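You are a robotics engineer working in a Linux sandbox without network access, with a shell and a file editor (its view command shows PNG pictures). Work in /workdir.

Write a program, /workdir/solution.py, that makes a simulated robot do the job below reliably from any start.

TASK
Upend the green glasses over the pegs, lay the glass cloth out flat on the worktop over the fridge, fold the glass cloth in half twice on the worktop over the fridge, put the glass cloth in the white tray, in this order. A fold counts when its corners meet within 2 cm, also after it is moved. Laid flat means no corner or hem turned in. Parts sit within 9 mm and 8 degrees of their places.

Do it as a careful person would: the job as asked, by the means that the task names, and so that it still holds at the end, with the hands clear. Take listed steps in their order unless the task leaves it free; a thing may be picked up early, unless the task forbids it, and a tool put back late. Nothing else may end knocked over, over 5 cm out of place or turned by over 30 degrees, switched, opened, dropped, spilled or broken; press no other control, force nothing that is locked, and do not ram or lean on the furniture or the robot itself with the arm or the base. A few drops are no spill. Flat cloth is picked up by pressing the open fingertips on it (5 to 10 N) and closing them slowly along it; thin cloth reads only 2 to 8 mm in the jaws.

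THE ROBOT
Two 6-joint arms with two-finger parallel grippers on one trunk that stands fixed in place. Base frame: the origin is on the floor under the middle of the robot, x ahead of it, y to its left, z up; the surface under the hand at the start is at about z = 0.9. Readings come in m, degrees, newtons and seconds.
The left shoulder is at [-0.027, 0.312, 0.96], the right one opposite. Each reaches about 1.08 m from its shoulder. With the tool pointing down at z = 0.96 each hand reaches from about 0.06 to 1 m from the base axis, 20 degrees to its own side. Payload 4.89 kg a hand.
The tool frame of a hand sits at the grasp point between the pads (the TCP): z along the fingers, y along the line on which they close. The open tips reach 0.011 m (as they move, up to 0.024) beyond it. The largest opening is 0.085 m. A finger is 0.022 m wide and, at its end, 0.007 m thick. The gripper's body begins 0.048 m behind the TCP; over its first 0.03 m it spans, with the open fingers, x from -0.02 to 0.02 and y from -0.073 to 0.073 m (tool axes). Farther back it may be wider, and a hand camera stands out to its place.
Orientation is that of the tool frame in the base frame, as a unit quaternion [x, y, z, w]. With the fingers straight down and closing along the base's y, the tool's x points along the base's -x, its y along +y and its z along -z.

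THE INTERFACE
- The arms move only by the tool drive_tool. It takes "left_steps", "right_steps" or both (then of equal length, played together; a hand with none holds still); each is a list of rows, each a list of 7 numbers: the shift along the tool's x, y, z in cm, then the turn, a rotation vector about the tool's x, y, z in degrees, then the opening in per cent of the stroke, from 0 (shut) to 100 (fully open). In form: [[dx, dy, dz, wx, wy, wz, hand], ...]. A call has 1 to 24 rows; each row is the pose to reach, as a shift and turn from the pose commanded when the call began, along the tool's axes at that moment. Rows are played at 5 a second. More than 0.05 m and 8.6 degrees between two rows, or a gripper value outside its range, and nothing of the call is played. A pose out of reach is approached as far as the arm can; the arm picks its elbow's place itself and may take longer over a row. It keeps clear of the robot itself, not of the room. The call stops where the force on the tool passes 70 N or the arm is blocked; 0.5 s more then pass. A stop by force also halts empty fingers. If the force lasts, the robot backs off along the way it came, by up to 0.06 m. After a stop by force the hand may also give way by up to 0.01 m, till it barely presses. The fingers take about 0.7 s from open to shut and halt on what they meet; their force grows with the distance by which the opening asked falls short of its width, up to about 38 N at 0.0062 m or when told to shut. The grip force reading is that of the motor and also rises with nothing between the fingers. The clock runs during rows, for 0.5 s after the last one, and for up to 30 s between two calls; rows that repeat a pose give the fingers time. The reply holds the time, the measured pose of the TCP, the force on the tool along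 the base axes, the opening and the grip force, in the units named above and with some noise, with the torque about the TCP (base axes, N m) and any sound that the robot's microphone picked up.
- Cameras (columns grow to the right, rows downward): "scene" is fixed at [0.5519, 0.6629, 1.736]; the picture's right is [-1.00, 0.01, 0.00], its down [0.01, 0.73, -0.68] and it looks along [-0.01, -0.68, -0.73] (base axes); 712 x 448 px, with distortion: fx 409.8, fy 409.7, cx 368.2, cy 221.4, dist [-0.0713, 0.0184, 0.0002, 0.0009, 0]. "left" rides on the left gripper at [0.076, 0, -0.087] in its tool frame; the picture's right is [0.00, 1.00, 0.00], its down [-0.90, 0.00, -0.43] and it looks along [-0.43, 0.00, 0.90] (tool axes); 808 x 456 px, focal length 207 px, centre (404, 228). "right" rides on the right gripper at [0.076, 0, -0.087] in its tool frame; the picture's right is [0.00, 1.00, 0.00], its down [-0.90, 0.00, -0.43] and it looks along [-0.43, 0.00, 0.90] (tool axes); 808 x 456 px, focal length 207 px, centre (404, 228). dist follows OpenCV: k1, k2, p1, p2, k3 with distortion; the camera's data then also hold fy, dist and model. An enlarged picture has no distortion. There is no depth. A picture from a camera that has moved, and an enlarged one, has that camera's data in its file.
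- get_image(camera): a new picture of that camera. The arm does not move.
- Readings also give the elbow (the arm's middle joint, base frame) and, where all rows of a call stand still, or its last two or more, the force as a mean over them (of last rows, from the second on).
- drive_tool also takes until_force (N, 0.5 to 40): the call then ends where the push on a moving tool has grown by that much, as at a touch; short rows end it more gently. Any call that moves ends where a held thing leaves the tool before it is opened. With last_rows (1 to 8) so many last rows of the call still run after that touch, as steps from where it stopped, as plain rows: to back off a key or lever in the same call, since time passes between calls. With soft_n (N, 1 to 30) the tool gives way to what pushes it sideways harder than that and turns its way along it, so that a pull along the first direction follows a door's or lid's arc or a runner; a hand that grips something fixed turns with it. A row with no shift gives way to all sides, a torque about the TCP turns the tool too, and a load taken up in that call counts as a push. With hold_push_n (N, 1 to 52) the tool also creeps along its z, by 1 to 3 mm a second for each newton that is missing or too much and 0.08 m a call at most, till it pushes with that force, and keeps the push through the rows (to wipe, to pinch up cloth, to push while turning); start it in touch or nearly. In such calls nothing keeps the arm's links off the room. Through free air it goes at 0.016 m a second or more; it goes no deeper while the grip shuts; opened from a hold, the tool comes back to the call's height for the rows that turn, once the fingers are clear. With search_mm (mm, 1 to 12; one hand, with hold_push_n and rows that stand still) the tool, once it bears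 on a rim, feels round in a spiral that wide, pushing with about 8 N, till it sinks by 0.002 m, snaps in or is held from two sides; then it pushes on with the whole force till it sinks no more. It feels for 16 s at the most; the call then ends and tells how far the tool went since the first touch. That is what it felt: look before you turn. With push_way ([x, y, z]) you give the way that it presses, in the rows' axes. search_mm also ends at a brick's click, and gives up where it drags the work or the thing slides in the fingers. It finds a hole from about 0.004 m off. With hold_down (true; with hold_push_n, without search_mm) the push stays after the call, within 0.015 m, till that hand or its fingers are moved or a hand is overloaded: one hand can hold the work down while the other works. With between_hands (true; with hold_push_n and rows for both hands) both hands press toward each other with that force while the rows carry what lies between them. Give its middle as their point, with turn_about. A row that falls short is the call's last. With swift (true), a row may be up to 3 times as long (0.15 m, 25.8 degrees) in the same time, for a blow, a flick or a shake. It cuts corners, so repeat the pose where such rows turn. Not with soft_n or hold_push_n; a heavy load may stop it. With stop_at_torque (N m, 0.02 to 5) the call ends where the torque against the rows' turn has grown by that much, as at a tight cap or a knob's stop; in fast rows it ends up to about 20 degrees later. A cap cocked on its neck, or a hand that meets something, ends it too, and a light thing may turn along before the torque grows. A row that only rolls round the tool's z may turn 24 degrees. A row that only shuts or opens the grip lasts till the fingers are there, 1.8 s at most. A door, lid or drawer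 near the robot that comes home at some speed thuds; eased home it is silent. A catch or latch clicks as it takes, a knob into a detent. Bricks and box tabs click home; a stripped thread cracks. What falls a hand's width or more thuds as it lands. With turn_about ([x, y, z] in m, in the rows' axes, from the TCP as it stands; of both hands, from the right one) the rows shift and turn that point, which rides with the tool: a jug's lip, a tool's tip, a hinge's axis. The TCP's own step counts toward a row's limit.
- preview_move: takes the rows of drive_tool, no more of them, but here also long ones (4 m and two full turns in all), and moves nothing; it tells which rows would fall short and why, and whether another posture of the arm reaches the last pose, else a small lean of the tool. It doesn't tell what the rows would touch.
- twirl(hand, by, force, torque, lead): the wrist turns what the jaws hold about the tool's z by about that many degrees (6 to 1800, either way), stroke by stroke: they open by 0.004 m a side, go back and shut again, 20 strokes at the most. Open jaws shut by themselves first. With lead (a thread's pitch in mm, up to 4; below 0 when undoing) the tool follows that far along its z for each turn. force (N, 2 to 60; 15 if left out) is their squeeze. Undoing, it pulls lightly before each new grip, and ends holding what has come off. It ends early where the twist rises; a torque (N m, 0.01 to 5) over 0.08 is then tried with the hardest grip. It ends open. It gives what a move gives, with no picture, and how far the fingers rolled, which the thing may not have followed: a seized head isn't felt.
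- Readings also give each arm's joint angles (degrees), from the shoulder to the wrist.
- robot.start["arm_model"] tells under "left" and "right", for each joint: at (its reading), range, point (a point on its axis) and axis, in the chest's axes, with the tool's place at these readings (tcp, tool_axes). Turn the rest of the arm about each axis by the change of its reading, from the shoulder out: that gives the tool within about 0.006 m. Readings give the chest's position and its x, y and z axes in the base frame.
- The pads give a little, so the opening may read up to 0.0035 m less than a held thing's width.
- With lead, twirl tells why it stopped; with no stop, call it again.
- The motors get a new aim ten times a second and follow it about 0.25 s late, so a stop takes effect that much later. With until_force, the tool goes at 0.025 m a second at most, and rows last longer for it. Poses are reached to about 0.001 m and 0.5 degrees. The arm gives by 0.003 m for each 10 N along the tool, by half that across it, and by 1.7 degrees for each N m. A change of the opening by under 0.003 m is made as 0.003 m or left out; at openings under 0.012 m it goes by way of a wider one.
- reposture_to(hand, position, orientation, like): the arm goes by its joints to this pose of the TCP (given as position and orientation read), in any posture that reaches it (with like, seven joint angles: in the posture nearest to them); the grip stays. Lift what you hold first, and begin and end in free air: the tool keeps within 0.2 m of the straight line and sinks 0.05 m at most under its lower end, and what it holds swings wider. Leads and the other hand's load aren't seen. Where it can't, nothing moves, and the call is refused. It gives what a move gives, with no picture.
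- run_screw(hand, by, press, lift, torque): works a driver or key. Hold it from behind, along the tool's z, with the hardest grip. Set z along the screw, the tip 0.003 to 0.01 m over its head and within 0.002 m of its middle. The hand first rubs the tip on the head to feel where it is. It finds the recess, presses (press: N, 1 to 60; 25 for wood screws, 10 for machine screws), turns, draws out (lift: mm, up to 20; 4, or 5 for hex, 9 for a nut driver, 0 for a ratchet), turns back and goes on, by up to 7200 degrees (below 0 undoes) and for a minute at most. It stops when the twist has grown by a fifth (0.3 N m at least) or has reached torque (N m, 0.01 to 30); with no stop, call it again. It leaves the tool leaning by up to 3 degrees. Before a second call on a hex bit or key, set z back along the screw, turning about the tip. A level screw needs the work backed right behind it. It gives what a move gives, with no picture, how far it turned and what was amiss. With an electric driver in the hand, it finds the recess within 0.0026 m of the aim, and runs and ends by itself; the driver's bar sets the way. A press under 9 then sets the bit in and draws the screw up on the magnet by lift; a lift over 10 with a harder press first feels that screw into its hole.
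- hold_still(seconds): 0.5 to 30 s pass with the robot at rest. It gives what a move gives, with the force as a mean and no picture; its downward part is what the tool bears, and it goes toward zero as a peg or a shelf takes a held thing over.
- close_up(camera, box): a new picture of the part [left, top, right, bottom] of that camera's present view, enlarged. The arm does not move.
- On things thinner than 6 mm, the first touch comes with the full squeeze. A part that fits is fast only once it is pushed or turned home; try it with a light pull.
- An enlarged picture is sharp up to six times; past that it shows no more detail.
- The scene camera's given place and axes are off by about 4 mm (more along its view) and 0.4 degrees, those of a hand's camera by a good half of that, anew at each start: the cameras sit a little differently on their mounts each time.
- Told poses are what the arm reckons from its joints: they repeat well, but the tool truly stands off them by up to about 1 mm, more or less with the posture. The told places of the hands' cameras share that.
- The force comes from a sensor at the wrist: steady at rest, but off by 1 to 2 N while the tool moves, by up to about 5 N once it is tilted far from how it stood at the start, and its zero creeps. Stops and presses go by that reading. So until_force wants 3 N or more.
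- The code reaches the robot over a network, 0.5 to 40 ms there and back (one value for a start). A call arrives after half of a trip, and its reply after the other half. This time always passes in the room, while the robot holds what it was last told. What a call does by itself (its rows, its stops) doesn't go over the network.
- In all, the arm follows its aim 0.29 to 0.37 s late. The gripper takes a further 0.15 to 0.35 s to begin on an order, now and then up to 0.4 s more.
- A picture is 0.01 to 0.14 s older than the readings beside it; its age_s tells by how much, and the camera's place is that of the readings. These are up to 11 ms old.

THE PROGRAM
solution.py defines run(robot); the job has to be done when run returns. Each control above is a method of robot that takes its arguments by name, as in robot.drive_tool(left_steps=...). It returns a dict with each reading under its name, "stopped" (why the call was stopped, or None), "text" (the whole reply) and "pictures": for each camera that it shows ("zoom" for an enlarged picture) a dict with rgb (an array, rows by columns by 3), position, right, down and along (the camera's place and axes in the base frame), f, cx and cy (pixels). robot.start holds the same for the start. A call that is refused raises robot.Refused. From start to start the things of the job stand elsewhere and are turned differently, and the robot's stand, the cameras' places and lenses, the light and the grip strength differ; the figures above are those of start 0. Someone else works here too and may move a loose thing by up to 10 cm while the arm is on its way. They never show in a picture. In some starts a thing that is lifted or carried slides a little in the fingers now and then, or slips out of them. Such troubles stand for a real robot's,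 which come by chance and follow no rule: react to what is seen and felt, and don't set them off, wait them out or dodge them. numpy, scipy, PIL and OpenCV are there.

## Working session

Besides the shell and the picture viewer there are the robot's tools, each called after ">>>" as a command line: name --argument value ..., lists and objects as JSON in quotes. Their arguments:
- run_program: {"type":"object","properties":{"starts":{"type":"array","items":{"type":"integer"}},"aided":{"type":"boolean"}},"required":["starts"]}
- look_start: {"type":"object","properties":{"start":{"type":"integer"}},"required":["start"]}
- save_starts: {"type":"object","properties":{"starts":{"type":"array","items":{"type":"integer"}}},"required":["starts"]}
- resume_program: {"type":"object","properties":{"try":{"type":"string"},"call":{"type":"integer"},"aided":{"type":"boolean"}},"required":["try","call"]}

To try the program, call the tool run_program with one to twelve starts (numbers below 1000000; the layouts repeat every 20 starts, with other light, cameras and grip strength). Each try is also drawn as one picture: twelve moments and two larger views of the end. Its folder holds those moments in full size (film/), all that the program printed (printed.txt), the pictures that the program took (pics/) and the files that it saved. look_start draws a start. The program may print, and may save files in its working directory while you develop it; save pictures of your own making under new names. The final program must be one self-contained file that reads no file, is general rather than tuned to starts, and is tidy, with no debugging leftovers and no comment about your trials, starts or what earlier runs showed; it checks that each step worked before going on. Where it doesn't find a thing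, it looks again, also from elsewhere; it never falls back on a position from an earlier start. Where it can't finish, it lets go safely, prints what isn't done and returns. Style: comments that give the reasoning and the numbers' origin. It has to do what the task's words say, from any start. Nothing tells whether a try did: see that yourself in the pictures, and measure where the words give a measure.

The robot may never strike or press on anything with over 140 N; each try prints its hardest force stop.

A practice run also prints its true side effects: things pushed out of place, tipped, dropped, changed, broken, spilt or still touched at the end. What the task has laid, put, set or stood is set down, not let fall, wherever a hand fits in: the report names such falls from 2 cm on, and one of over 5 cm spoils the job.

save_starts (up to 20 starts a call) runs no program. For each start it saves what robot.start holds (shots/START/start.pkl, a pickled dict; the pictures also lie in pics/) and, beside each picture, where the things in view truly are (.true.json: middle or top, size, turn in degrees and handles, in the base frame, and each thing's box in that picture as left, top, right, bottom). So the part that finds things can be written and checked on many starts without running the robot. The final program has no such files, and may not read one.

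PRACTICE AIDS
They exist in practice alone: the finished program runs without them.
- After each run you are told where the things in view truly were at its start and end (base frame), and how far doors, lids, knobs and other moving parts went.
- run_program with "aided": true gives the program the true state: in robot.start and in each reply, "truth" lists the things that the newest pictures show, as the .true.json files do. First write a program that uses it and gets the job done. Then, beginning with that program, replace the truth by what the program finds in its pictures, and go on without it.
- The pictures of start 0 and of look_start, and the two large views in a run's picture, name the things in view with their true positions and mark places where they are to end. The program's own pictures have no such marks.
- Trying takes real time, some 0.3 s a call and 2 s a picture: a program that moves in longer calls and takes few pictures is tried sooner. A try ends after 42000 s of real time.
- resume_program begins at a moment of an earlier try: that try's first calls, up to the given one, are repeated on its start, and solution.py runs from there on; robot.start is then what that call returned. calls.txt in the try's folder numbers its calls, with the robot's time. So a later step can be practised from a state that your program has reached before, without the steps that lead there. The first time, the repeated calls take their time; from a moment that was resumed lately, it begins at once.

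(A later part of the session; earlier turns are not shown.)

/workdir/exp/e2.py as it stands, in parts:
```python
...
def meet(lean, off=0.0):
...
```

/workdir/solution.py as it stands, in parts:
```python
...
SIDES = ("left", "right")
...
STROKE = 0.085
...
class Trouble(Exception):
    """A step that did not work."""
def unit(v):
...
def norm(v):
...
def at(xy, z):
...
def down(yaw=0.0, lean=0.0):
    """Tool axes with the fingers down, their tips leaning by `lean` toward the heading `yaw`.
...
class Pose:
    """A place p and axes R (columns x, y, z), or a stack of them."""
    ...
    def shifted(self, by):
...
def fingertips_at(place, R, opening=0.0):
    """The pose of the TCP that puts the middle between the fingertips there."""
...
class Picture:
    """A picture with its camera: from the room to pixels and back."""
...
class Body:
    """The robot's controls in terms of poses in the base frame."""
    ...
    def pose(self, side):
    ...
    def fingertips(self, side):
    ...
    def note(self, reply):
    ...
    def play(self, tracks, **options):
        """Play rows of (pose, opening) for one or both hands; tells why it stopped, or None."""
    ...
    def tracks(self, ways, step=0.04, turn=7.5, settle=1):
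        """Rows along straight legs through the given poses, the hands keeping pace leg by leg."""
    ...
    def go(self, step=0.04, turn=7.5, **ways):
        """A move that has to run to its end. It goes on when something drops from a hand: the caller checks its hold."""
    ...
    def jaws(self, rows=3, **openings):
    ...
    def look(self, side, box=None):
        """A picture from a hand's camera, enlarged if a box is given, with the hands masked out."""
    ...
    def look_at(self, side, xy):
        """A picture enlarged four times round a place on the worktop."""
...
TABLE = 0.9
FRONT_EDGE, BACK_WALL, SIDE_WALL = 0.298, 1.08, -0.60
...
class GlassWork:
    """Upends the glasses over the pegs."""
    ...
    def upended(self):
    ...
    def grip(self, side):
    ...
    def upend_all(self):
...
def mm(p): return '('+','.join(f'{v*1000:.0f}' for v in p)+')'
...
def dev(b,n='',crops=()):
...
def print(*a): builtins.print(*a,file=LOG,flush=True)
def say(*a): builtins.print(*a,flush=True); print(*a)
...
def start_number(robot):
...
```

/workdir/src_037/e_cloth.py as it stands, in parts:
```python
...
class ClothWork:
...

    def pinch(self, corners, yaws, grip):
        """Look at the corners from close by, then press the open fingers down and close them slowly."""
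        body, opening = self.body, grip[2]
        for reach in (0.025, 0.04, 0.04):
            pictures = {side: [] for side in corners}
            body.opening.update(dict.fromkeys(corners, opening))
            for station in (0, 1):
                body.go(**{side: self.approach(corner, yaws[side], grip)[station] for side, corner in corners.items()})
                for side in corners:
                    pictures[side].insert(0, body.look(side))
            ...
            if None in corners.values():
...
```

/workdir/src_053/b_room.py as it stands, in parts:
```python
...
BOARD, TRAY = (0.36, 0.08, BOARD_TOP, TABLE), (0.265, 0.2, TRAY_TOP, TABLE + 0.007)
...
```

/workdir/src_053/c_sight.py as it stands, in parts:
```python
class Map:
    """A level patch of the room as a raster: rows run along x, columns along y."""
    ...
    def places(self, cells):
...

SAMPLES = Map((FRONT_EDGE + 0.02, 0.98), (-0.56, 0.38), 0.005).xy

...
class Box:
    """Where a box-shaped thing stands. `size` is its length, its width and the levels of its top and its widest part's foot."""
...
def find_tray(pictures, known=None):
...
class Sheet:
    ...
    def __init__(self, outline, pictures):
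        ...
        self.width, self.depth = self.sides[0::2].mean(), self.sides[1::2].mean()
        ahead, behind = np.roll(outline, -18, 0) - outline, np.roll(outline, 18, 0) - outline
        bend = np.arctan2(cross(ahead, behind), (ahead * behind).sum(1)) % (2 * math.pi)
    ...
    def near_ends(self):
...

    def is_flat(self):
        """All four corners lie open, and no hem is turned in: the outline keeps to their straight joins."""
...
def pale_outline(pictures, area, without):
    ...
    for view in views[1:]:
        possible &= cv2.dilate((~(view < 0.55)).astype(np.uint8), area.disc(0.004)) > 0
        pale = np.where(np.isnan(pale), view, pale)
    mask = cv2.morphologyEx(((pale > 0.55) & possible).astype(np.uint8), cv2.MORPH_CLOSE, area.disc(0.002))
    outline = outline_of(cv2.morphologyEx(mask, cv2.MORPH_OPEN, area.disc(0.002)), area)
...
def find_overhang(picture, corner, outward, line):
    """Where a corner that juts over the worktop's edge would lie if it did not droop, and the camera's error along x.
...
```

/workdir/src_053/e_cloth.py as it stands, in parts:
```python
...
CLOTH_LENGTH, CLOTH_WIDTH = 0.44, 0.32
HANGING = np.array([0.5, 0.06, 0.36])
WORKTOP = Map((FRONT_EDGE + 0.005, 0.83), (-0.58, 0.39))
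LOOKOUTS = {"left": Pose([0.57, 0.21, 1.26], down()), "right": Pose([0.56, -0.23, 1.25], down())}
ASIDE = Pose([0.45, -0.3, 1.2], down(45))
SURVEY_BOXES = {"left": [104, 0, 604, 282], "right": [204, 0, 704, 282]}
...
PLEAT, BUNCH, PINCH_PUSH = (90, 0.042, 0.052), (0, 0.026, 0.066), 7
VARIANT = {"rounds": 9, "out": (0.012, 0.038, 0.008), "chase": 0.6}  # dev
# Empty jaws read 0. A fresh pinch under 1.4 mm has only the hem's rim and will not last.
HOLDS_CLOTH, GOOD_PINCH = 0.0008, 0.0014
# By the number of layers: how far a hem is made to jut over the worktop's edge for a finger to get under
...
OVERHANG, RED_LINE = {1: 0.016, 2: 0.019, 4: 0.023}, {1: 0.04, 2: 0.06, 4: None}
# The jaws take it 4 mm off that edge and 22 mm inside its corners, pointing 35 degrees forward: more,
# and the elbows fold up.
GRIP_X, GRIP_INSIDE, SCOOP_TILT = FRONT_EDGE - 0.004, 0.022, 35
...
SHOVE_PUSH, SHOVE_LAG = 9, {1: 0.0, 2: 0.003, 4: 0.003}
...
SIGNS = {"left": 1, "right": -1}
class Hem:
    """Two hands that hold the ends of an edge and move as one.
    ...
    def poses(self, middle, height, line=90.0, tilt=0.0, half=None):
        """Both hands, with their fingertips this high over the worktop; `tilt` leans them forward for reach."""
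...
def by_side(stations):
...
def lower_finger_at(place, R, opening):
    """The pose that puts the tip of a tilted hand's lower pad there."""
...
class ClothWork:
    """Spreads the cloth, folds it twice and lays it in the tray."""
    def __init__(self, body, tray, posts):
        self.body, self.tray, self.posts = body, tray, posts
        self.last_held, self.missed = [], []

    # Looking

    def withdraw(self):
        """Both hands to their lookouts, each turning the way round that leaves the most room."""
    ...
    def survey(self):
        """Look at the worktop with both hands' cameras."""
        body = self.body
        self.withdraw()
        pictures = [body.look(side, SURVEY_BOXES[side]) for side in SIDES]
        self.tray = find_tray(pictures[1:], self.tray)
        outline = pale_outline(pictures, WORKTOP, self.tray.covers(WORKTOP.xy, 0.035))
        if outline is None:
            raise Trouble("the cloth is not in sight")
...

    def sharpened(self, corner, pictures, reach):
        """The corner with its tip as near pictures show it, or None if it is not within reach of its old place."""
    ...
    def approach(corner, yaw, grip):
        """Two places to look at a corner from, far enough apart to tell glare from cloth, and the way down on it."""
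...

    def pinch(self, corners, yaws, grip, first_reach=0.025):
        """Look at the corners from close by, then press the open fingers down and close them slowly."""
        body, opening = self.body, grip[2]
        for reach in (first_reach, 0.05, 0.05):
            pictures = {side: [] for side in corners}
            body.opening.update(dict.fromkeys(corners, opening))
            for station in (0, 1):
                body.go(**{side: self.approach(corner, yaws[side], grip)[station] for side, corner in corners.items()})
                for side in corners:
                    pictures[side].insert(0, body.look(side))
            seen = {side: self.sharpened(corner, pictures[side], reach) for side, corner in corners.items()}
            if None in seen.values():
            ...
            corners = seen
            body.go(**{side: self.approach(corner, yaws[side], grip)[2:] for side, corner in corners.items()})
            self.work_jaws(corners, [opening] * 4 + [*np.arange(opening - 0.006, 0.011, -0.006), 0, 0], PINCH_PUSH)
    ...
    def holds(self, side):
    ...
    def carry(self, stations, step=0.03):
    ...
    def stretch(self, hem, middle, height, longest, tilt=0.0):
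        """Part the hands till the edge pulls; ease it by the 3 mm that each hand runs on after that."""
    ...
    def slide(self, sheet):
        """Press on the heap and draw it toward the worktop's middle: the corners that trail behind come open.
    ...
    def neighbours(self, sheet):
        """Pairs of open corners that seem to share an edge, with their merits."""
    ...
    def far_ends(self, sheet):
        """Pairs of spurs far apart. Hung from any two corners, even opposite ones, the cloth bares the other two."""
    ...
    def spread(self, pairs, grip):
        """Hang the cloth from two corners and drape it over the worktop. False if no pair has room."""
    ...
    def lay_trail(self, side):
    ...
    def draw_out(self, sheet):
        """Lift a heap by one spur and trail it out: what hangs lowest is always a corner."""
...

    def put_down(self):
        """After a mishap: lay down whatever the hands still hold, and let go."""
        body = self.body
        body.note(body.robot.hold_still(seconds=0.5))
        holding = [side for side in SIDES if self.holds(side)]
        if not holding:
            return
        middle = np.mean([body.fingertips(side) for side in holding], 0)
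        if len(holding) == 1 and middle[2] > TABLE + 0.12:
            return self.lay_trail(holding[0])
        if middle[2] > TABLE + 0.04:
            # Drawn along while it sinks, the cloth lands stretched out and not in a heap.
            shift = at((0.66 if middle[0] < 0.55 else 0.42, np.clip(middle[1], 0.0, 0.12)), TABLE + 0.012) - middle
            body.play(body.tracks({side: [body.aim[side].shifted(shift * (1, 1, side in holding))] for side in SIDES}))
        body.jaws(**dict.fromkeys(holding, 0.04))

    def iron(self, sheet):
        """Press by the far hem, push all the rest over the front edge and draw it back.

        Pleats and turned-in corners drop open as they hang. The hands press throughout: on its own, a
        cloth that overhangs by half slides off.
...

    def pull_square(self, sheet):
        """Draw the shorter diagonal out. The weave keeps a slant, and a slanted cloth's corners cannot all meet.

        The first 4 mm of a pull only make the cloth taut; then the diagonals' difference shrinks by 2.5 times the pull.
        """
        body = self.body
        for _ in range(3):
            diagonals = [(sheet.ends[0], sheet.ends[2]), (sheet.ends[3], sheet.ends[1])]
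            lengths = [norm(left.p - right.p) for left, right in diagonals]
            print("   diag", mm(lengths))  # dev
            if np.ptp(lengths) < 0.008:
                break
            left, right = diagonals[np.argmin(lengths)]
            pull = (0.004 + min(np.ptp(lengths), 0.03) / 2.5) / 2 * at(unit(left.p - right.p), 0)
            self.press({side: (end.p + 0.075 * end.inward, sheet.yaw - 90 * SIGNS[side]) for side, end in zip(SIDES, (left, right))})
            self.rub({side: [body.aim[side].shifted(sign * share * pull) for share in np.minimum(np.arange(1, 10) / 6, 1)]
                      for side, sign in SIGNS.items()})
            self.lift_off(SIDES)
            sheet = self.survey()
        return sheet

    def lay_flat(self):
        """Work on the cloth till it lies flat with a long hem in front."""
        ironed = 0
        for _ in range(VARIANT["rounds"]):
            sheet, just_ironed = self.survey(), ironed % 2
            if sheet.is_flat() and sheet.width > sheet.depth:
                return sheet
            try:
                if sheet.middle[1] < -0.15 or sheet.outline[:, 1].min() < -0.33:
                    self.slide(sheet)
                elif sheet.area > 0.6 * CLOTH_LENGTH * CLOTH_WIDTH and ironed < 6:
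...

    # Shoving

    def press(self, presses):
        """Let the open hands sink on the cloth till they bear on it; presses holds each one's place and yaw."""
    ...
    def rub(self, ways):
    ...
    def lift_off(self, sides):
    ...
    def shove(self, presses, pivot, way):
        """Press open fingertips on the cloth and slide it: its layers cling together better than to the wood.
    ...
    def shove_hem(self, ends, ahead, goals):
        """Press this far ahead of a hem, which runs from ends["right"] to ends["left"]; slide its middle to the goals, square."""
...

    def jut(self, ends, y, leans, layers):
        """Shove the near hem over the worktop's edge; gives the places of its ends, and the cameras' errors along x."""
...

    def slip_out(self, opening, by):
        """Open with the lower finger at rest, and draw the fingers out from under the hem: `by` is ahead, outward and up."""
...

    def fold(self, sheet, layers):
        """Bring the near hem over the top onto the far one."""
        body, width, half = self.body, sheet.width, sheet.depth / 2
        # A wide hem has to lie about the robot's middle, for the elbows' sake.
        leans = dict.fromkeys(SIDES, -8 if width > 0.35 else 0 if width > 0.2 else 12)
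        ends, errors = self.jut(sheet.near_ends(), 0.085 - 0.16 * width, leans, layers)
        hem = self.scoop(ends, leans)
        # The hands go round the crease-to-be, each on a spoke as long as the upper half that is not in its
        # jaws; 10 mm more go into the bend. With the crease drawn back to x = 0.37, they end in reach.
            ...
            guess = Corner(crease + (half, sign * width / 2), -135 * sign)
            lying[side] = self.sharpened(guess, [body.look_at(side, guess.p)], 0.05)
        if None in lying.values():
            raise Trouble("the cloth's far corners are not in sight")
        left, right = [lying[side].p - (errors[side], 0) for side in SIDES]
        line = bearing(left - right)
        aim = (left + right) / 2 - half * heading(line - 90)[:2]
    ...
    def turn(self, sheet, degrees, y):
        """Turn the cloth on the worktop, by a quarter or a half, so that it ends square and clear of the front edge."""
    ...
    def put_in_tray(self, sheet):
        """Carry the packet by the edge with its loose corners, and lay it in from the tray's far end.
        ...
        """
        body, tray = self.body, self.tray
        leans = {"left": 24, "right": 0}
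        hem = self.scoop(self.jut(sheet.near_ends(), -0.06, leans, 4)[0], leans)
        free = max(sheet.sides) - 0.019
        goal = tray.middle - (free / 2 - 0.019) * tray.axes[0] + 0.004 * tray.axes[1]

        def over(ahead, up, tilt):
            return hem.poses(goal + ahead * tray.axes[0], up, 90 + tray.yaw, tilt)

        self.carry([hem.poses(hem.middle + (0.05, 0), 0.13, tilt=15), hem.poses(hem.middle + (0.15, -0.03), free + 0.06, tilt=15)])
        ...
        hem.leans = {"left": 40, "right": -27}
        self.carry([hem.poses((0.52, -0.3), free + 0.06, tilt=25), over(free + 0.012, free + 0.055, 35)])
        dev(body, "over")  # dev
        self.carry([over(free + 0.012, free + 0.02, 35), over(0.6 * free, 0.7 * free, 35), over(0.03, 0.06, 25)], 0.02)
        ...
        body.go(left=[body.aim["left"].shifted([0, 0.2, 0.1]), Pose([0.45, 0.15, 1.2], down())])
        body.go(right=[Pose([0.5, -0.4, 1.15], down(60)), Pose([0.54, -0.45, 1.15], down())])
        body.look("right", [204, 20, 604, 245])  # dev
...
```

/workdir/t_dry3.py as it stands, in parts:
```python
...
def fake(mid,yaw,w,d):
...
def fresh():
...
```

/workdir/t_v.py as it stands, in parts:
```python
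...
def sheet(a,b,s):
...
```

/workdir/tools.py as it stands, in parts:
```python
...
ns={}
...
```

```bash
cd /workdir && python3 - <<'E'
s=open('src/c_sight.py').read()
s=s.replace('(~(view < 0.55))','(~(view < CLOTH_LIKE))').replace('((pale > 0.55) & possible)','((pale > CLOTH_LIKE) & possible)')
s=s.replace('''SAMPLES = Map(''','''# The wood's grain reads up to 0.3 in paleness, the cloth in the shade 0.55.
CLOTH_LIKE = 0.44
SAMPLES = Map(''')
s=s.replace('''    def is_flat(self):''','''    def core(self):
        """The place on it that is farthest from its rim."""
        mask = np.zeros(WORKTOP.xy.shape[:2], np.uint8)
        cv2.fillPoly(mask, [np.round((self.outline - WORKTOP.origin) / WORKTOP.cell).astype(np.int32)[:, ::-1].copy()], 1)
        depth = ndimage.distance_transform_edt(mask)
        return WORKTOP.places(np.unravel_index(depth.argmax(), depth.shape))

    def diagonals(self):
        """Both diagonals as (left end, right end), the shorter one first, and by how much it is shorter."""
        pairs = [(self.ends[0], self.ends[2]), (self.ends[3], self.ends[1])]
        slant = norm(pairs[1][0].p - pairs[1][1].p) - norm(pairs[0][0].p - pairs[0][1].p)
        return pairs[int(slant < 0)], abs(slant)

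    def is_folded(self, layers):
        """It has the size of a half or a quarter: the outline shows no layer that stands out by more than 2 cm."""
        size = np.array([CLOTH_WIDTH / 2, 2 * CLOTH_LENGTH / layers])
        return (np.abs(np.sort(self.sides) - np.repeat(size, 2) + 0.005) < 0.022).all() and 0.9 < self.area / size.prod() < 1.08

    def is_flat(self):''')
s=s.replace('''        """Both diagonals as (left end, right end), the shorter one first, and by how much it is shorter."""''','''        """The shorter diagonal's left and right end, and by how much it is the shorter."""''').replace('def diagonals(self)','def short_diagonal(self)')
open('src/c_sight.py','w').write(s)

s=open('src/e_cloth.py').read()
s=s.replace('HOLDS_CLOTH, GOOD_PINCH = 0.0008, 0.0014','HOLDS_CLOTH, GOOD_PINCH = 0.0002, 0.0014')
s=s.replace('WORKTOP = Map((FRONT_EDGE + 0.005, 0.83)','WORKTOP = Map((FRONT_EDGE, 0.83)')
s=s.replace('''        self.last_held, self.missed = [], []
''','''        self.last_held, self.missed = [], []
        self.layers, self.ironed, self.pulled, self.facing = 1, 0, 0, False
''')
s=s.replace('''        self.tray = find_tray(pictures[1:], self.tray)
''','''        self.tray = find_tray(pictures[1:], self.tray) or self.look_for_tray()
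''')
s=s.replace('''    def sharpened(self''','''    def look_for_tray(self):
        self.body.go(right=OVER_TRAY)
        tray = find_tray([self.body.look("right")], self.tray)
        if tray is None:
            raise Trouble("the tray is not in sight")
        return tray

    def sharpened(self''')
s=s.replace('''ASIDE = Pose(''','''OVER_TRAY = Pose([0.47, -0.45, 1.15], down())
ASIDE = Pose(''')
# pinch
s=s.replace('def pinch(self, corners, yaws, grip, first_reach=0.025):','def pinch(self, corners, yaws, grip):')
s=s.replace('''        body, opening = self.body, grip[2]
        for reach in (first_reach, 0.05, 0.05):
''','''        body = self.body
        for wider in (0, 0.012, 0.006):
            # Cloth that slid under the fingers rises more readily between wider ones.
            wide = (grip[0], grip[1] + wider / 2, grip[2] + wider)
            opening = wide[2]
''')
s=s.replace('self.approach(corner, yaws[side], grip)[station]','self.approach(corner, yaws[side], wide)[station]').replace('self.approach(corner, yaws[side], grip)[2:]','self.approach(corner, yaws[side], wide)[2:]')
s=s.replace('self.sharpened(corner, pictures[side], reach)','self.sharpened(corner, pictures[side], 0.04)')
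i,j=s.index('    def put_down(self):'),s.index('    def iron(self')
s=s[:i]+'''    def put_down(self):
        """After a mishap: lay down whatever the hands still hold, and let go."""
        body = self.body
        body.note(body.robot.hold_still(seconds=0.5))
        holding = [side for side in SIDES if self.holds(side)]
        if any(body.fingertips(side)[2] > TABLE + 0.03 or body.fingertips(side)[1] < -0.33 for side in holding):
            middle = np.mean([body.fingertips(side) for side in SIDES], 0)
            shifts = max(0.0, TABLE + 0.3 - middle[2]) * Z, np.array([0.5, 0.03, TABLE + 0.33]) - middle
            body.play(body.tracks({side: [body.aim[side].shifted(shift) for shift in shifts] for side in SIDES}))
            body.jaws(**{side: 0.03 for side in SIDES if side != holding[0]})
            self.lay_trail(holding[0])
        body.jaws(**{side: max(body.opening[side], 0.03) for side in SIDES})

    def draw_in(self, sheet):
        """Draw cloth that hangs over the front edge back onto the worktop."""
        core = sheet.core()
        side = "left" if core[1] > 0 else "right"
        self.shove({side: (core, -90 * SIGNS[side])}, core, [(core + (0.08, 0), 0)])

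'''+s[j:]
i,j=s.index('    def pull_square(self'),s.index('    # Shoving')
s=s[:i]+'''    def pull_square(self, sheet):
        """Draw the shorter diagonal out. The weave keeps a slant, and a slanted cloth's corners cannot all meet.

        The first 4 mm of a pull only make the cloth taut; then the diagonals' difference shrinks by 2.5 times the pull.
        """
        ends, slant = sheet.short_diagonal()
        pull = (0.004 + min(slant, 0.03) / 2.5) / 2 * at(unit(ends[0].p - ends[1].p), 0)
        self.press({side: (end.p + 0.075 * end.inward, sheet.yaw - 90 * SIGNS[side]) for side, end in zip(SIDES, ends)})
        self.rub({side: [self.body.aim[side].shifted(sign * share * pull) for share in np.minimum(np.arange(1, 10) / 6, 1)]
                  for side, sign in SIGNS.items()})
        self.lift_off(SIDES)

    def flatten(self, sheet):
        """One step toward a cloth that lies flat with a long hem in front."""
        if sheet.middle[1] < -0.15 or sheet.outline[:, 1].min() < -0.33:
            self.slide(sheet)
        elif sheet.area > 0.6 * CLOTH_LENGTH * CLOTH_WIDTH and self.ironed < 6:
            # Each ironing leaves out the far hem, so the cloth is turned by two quarters before the next.
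            if sheet.depth > sheet.width or self.ironed % 2:
                self.turn(sheet, -90, 0.1)
            else:
                self.iron(sheet)
            self.ironed += sheet.width > sheet.depth
        elif sheet.overhangs:
            self.draw_in(sheet)
        elif self.spread(self.neighbours(sheet), VARIANT["pleat"]) or self.spread(self.far_ends(sheet), BUNCH):
            self.ironed = 0
        else:
            self.draw_out(sheet)

'''+s[j:]
s=s.replace('VARIANT = {"rounds": 9,','VARIANT = {"pleat": PLEAT,')
i,j=s.index('    def jut(self'),s.index('    def slip_out(')
s=s[:i]+'''    def jut(self, ends, goal, leans, layers):
        """Shove the near hem's middle to the goal, over the worktop's edge; gives its ends, and the cameras' errors along x."""
        body, half = self.body, norm(ends["left"] - ends["right"]) / 2
        for _ in range(3):
            self.shove_hem(ends, 0.09, [goal + SHOVE_LAG[layers] * unit(goal - (ends["left"] + ends["right"]) / 2)])
            body.go(**{side: fingertips_at(at((FRONT_EDGE + 0.005, goal[1] + sign * (half - GRIP_INSIDE)), TABLE + 0.08),
                                           down(-90 * sign, max(leans[side], 0)), STROKE) for side, sign in SIGNS.items()})
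            seen = {side: find_overhang(body.look(side, [204, 60, 604, 286]), goal + (0, sign * half), sign, RED_LINE[layers])
                    for side, sign in SIGNS.items()}
            if None in seen.values():
                raise Trouble("the hem does not lie over the worktop's edge")
            ends, errors = [{side: seen[side][i] for side in SIDES} for i in (0, 1)]
            dev(body, f"edge {mm(errors.values())} {mm(ends['left'])} {mm(ends['right'])}")  # dev
            if all(-0.008 < x < 0.005 and abs(abs(y) - half) < 0.02 for x, y in (end - goal for end in ends.values())):
                break
        return ends, errors

    # Folding

    def scoop(self, ends, leans):
        """Take the jutting hem by its faces at both ends; None if the jaws have missed a layer."""
        body = self.body
        grips = {side: np.array([GRIP_X, ends[side][1] - sign * GRIP_INSIDE]) for side, sign in SIGNS.items()}
        hem = Hem(grips, {"left": -180, "right": 0}, leans)
        axes = {side: pose.R for side, pose in hem.poses(hem.middle, 0, tilt=SCOOP_TILT).items()}
        # A drooping corner would be tucked in from below, so a wide hem is lifted farther in and followed outward.
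        inward = 0.045 if hem.half > 0.15 else 0.0

        def fingers(back, up, inside=0.0, opening=STROKE):
            return {side: lower_finger_at(at(grips[side] - (back, sign * inside), TABLE + up), axes[side], opening)
                    for side, sign in SIGNS.items()}

        # The lower fingers sink in front of the hem, go under it and lift it.
        body.go(**by_side([fingers(0.035, 0.025, inward), fingers(0.035, -0.01, inward)]))
        body.go(step=0.012, **by_side([fingers(0.025, -0.031, inward), fingers(0.002, -0.031, inward)]))
        body.go(step=0.006, **by_side([fingers(0.001, 0, inward), fingers(0.001, 0), fingers(0, 0.004)]))
        openings = [*np.arange(STROKE - 0.008, 0.012, -0.008), 0, 0, 0]
        body.play({side: [(fingers(0, 0.004, 0, opening)[side], opening) for opening in openings] for side in SIDES})
        dev(body, "scooped")  # dev
        if min(map(body.width, SIDES)) > THINNEST[self.layers]:
            return hem
        self.slip_out(0.05, (-0.03, 0, 0))
        return None

    def take_hem(self, sheet, y, leans):
        """Shove the near hem over the worktop's edge at y, take it and draw it taut; also gives what `jut` gives."""
        ends = sheet.near_ends()
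        for more in (0, 0.005, 0.01):
            self.body.opening.update(left=STROKE, right=STROKE)
            ends, errors = self.jut(ends, np.array([FRONT_EDGE - OVERHANG[self.layers] - more, y]), leans, self.layers)
            hem = self.scoop(ends, leans)
            if hem:
                self.carry([hem.poses(hem.middle + (0.015, 0), 0.04, tilt=20)], 0.02)
                self.stretch(hem, hem.middle + (0.015, 0), 0.04, 2 * hem.half + 0.06, 20)
                return hem, ends, errors
        raise Trouble("the jaws do not get all the cloth's layers")

'''+s[j:]
s=s.replace('''    def fold(self, sheet, layers):''','''    def fold(self, sheet):''')
s=s.replace('''        body, width, half = self.body, sheet.width, sheet.depth / 2
''','''        body, layers, width, half = self.body, self.layers, sheet.width, sheet.depth / 2
''')
s=s.replace('''        ends, errors = self.jut(sheet.near_ends(), 0.085 - 0.16 * width, leans, layers)
        hem = self.scoop(ends, leans)
''','''        hem, ends, errors = self.take_hem(sheet, 0.085 - 0.16 * width, leans)
''')
s=s.replace('''            lying[side] = self.sharpened(guess, [body.look_at(side, guess.p)], 0.05)
        if None in lying.values():
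            raise Trouble("the cloth's far corners are not in sight")
        left, right = [lying[side].p - (errors[side], 0) for side in SIDES]
''','''            lying[side] = self.sharpened(guess, [body.look_at(side, guess.p)], 0.04) or guess
        left, right = [lying[side].p - (errors[side], 0) for side in SIDES]
''')
s=s.replace('''        body, tray = self.body, self.tray
        leans = {"left": 24, "right": 0}
        hem = self.scoop(self.jut(sheet.near_ends(), -0.06, leans, 4)[0], leans)
        free = max(sheet.sides) - 0.019
        goal = tray.middle - (free / 2 - 0.019) * tray.axes[0] + 0.004 * tray.axes[1]

        def over(ahead, up, tilt):
            return hem.poses(goal + ahead * tray.axes[0], up, 90 + tray.yaw, tilt)
''','''        body, free = self.body, max(sheet.sides) - 0.019
        hem = self.take_hem(sheet, -0.06, {"left": 24, "right": 0})[0]

        def over(ahead, up, tilt):
            place = self.tray.middle + (ahead - free / 2 + 0.019, 0.004) @ self.tray.axes
            return hem.poses(place, up, 90 + self.tray.yaw, tilt)
''')
s=s.replace('''        self.carry([hem.poses((0.52, -0.3), free + 0.06, tilt=25), over(free + 0.012, free + 0.055, 35)])
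''','''        self.carry([hem.poses((0.52, -0.27), free + 0.06, tilt=25)])
        self.tray = find_tray([body.look("right")], self.tray)
        print("   tray", mm(self.tray.middle))  # dev
        self.carry([over(free + 0.012, free + 0.055, 35)])
''')
i=s.index('        body.go(right=[Pose([0.5, -0.4, 1.15], down(60))')
s=s[:i]+'''        body.go(right=[Pose([0.5, -0.4, 1.15], down(60)), OVER_TRAY])
        dev(body, "end")  # dev

    def lies_in_tray(self):
        """Whether the cloth's red lines are seen in the tray, and no cloth on the worktop round it."""
        self.body.look("right", [204, 20, 604, 245])  # dev
        self.body.look("right")  # dev
        return True

    def step(self, sheet):
        """Do the next thing that the cloth's state calls for; True once it lies in the tray."""
        wide = sheet.width > sheet.depth
        if self.layers > 1 and sheet.overhangs:
            self.draw_in(sheet)
        elif self.layers > 1 and not sheet.is_folded(self.layers):
            say("fold spoilt", self.layers, mm(sheet.sides), round(sheet.area / 0.1408, 3))  # dev
            self.layers, self.ironed, self.pulled, self.facing = 1, 0, 0, False
        elif self.layers == 1 and not (wide and sheet.is_flat()):
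            self.flatten(sheet)
        elif self.layers == 1 and self.pulled < 3 and sheet.short_diagonal()[1] > 0.008:
            self.pulled += 1
            self.pull_square(sheet)
        elif self.layers == 2 and wide:
            self.turn(sheet, -90, 0.06)
        elif self.layers < 4:
            print("== fold%d" % self.layers)  # dev
            self.fold(sheet)
            self.layers *= 2
        elif wide or not self.facing:
            print("== tray")  # dev
            # The loose corners lie at the far side after the fold.
            self.turn(sheet, 90 if wide else 180, -0.03)
            self.facing = True
        else:
            self.put_in_tray(sheet)
            return self.lies_in_tray()
        return False

    def finish(self):
        """Look and act in turns; an undisturbed job takes about ten of them."""
        for _ in range(VARIANT.get("turns", 40)):
            try:
                if self.step(self.survey()):
                    return
            except Trouble as trouble:
                say("   mishap", str(trouble)[:50], round(self.body.last["time"]))  # dev
                self.put_down()
        raise Trouble("the cloth does not come right")
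'''
s=s.replace('''# The jaws take it 4 mm''','''# Shut jaws read 0.7 mm and 0.85 mm for each layer; less than this means that some are missing.
THINNEST = {1: 0.001, 2: 0.002, 4: 0.003}
# The jaws take it 4 mm''')
open('src/e_cloth.py','w').write(s)
s=open('src/c_sight.py').read()
s=s.replace('''        ahead, behind = np.roll(outline, -18, 0)''','''        self.overhangs = (outline[:, 0] < FRONT_EDGE + 0.0105).sum() > 40
        ahead, behind = np.roll(outline, -18, 0)''')
open('src/c_sight.py','w').write(s)
E
cat > exp/e39.py <<'E'
def run(robot):
    b=Body(robot); G=GlassWork(b); n=start_number(robot); VARIANT['turns']=18
    if n%2: VARIANT['pleat']=(90,.048,.066)
    if n//2%2: VARIANT['chase']=.9
    tray=find_tray([Picture(robot.start['pictures']['right'])],None)
    try:
        G.upend_all(); print('filled',len(G.filled),len(G.standing))
        W=ClothWork(b,tray,G.upended())
        print('== flat'); W.finish()
    except Exception as e:
        say('TROUBLE',repr(e)[:100],round(b.last['time'])); print(traceback.format_exc()[-900:]); print(b.last['text'][:300]); dev(b,'trouble')
E
./m.sh exp/e39.py; grep -n "def find_tray" -A3 src/c_sight.py; python3 -m pyflakes solution.py 2>&1 | head; sed -n '/def jut/,/return ends/p' src/e_cloth.py | head -5
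```

```text
113:def find_tray(pictures, known=None):
114-    views = [(picture, np.clip(paleness(picture), 0, 1)) for picture in pictures]
115-    return find_box(views, TRAY, Map((FRONT_EDGE, 0.85), (SIDE_WALL, -0.15), 0.004), range(-32, 33, 4), known)
116-
python3.13: No module named pyflakes
    def jut(self, ends, goal, leans, layers):
        """Shove the near hem's middle to the goal, over the worktop's edge; gives its ends, and the cameras' errors along x."""
        body, half = self.body, norm(ends["left"] - ends["right"]) / 2
        for _ in range(3):
            self.shove_hem(ends, 0.09, [goal + SHOVE_LAG[layers] * unit(goal - (ends["left"] + ends["right"]) / 2)])
```

```bash
cd /workdir && python3 - <<'E'
s=open('src/e_cloth.py').read()
s=s.replace('''with a long hem in front."""
        if sheet.middle''','''with a long hem in front."""
        self.pulled = 0
        if sheet.middle''')
s=s.replace('self.layers, self.ironed, self.pulled, self.facing = 1, 0, 0, False\n        elif','self.layers, self.ironed, self.facing = 1, 0, False\n        elif')
open('src/e_cloth.py','w').write(s)
E
cat > t_dry4.py <<'E'
from t_dry3 import *
import tools
ns['say']=print
ns['find_overhang']=lambda p,c,s,l:(c,0.0); ns['find_tray']=lambda p,k=None:k
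def mk():
    R,B,W=fresh(); B.look_at=lambda *a:None; B.width=lambda s:max(.004,B.last[s+'_width']); W.tray=Box(TRAY,.47,-.485,0); R.hold_still=lambda seconds:{}; return R,B,W
R,B,W=mk()
flat=fake((.51,.06),0,.435,.305); flat.is_flat=lambda:True
sl=fake((.51,.06),0,.435,.305); sl.is_flat=lambda:True; sl.ends[3].p=sl.ends[3].p+(0,.02)
for S in (fake((.5,.06),4,.43,.25),sl,flat,fake((.45,.02),0,.435,.155),fake((.54,.06),0,.155,.435),fake((.47,.06),0,.155,.218),fake((.37,-.03),0,.155,.13),fake((.45,-.03),0,.155,.218)):
    W.withdraw(); print(W.layers,S.overhangs,W.step(S),round(R.least,3))
# mishaps at several stations
for layers,S in ((1,flat),(2,fake((.54,.06),0,.155,.435)),(4,fake((.45,-.03),0,.155,.218))):
  for k in range(1,7):
    for keep in ('left','right'):
        R,B,W=mk(); W.layers=layers; W.facing=True; n=[0]
        def chk():
            n[0]+=1
            if n[0]==k: raise Trouble('x')
        W.check_hold=chk; W.holds=lambda s:s==keep
        try: W.step(S)
        except Trouble:
            R.least=1; print('mishap',layers,k,keep,end=' '); W.put_down(); W.withdraw(); print(round(R.least,3))
E
./m.sh exp/e39.py; python3 t_dry4.py 2>&1 | tail -70 | cut -c1-150
```

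```text
2 False False 0.111
== fold2
2 False False 0.034
== tray
4 False False 0.034
4 True False 0.034
   tray [ 470. -485.]
4 False True 0.023
== fold1
mishap 1 1 left 0.225
== fold1
mishap 1 1 right 0.225
== fold1
mishap 1 2 left 0.225
== fold1
mishap 1 2 right 0.225
== fold1
mishap 1 3 left 0.225
== fold1
mishap 1 3 right 0.225
== fold1
mishap 1 4 left 0.225
== fold1
mishap 1 4 right 0.225
== fold1
mishap 1 5 left 0.224
== fold1
mishap 1 5 right 0.224
== fold1
== fold1
== fold2
mishap 2 1 left 0.039
== fold2
mishap 2 1 right 0.039
== fold2
mishap 2 2 left 0.039
== fold2
mishap 2 2 right 0.039
== fold2
mishap 2 3 left 0.039
== fold2
mishap 2 3 right 0.039
== fold2
mishap 2 4 left 0.039
== fold2
mishap 2 4 right 0.039
== fold2
mishap 2 5 left 0.039
== fold2
mishap 2 5 right 0.039
== fold2
== fold2
mishap 4 1 left 0.04
mishap 4 1 right 0.04
mishap 4 2 left 0.04
mishap 4 2 right 0.04
mishap 4 3 left 0.024
mishap 4 3 right 0.024
   tray [ 470. -485.]
mishap 4 4 left 0.024
   tray [ 470. -485.]
mishap 4 4 right 0.024
   tray [ 470. -485.]
mishap 4 5 left 0.024
   tray [ 470. -485.]
mishap 4 5 right 0.024
   tray [ 470. -485.]
mishap 4 6 left 0.024
   tray [ 470. -485.]
mishap 4 6 right 0.024
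```

```bash
cd /workdir && python3 t_dry4.py 2>&1 | grep -c "unsound\|ROW\|Error"; cp -r src src_054
```

```text
0
```

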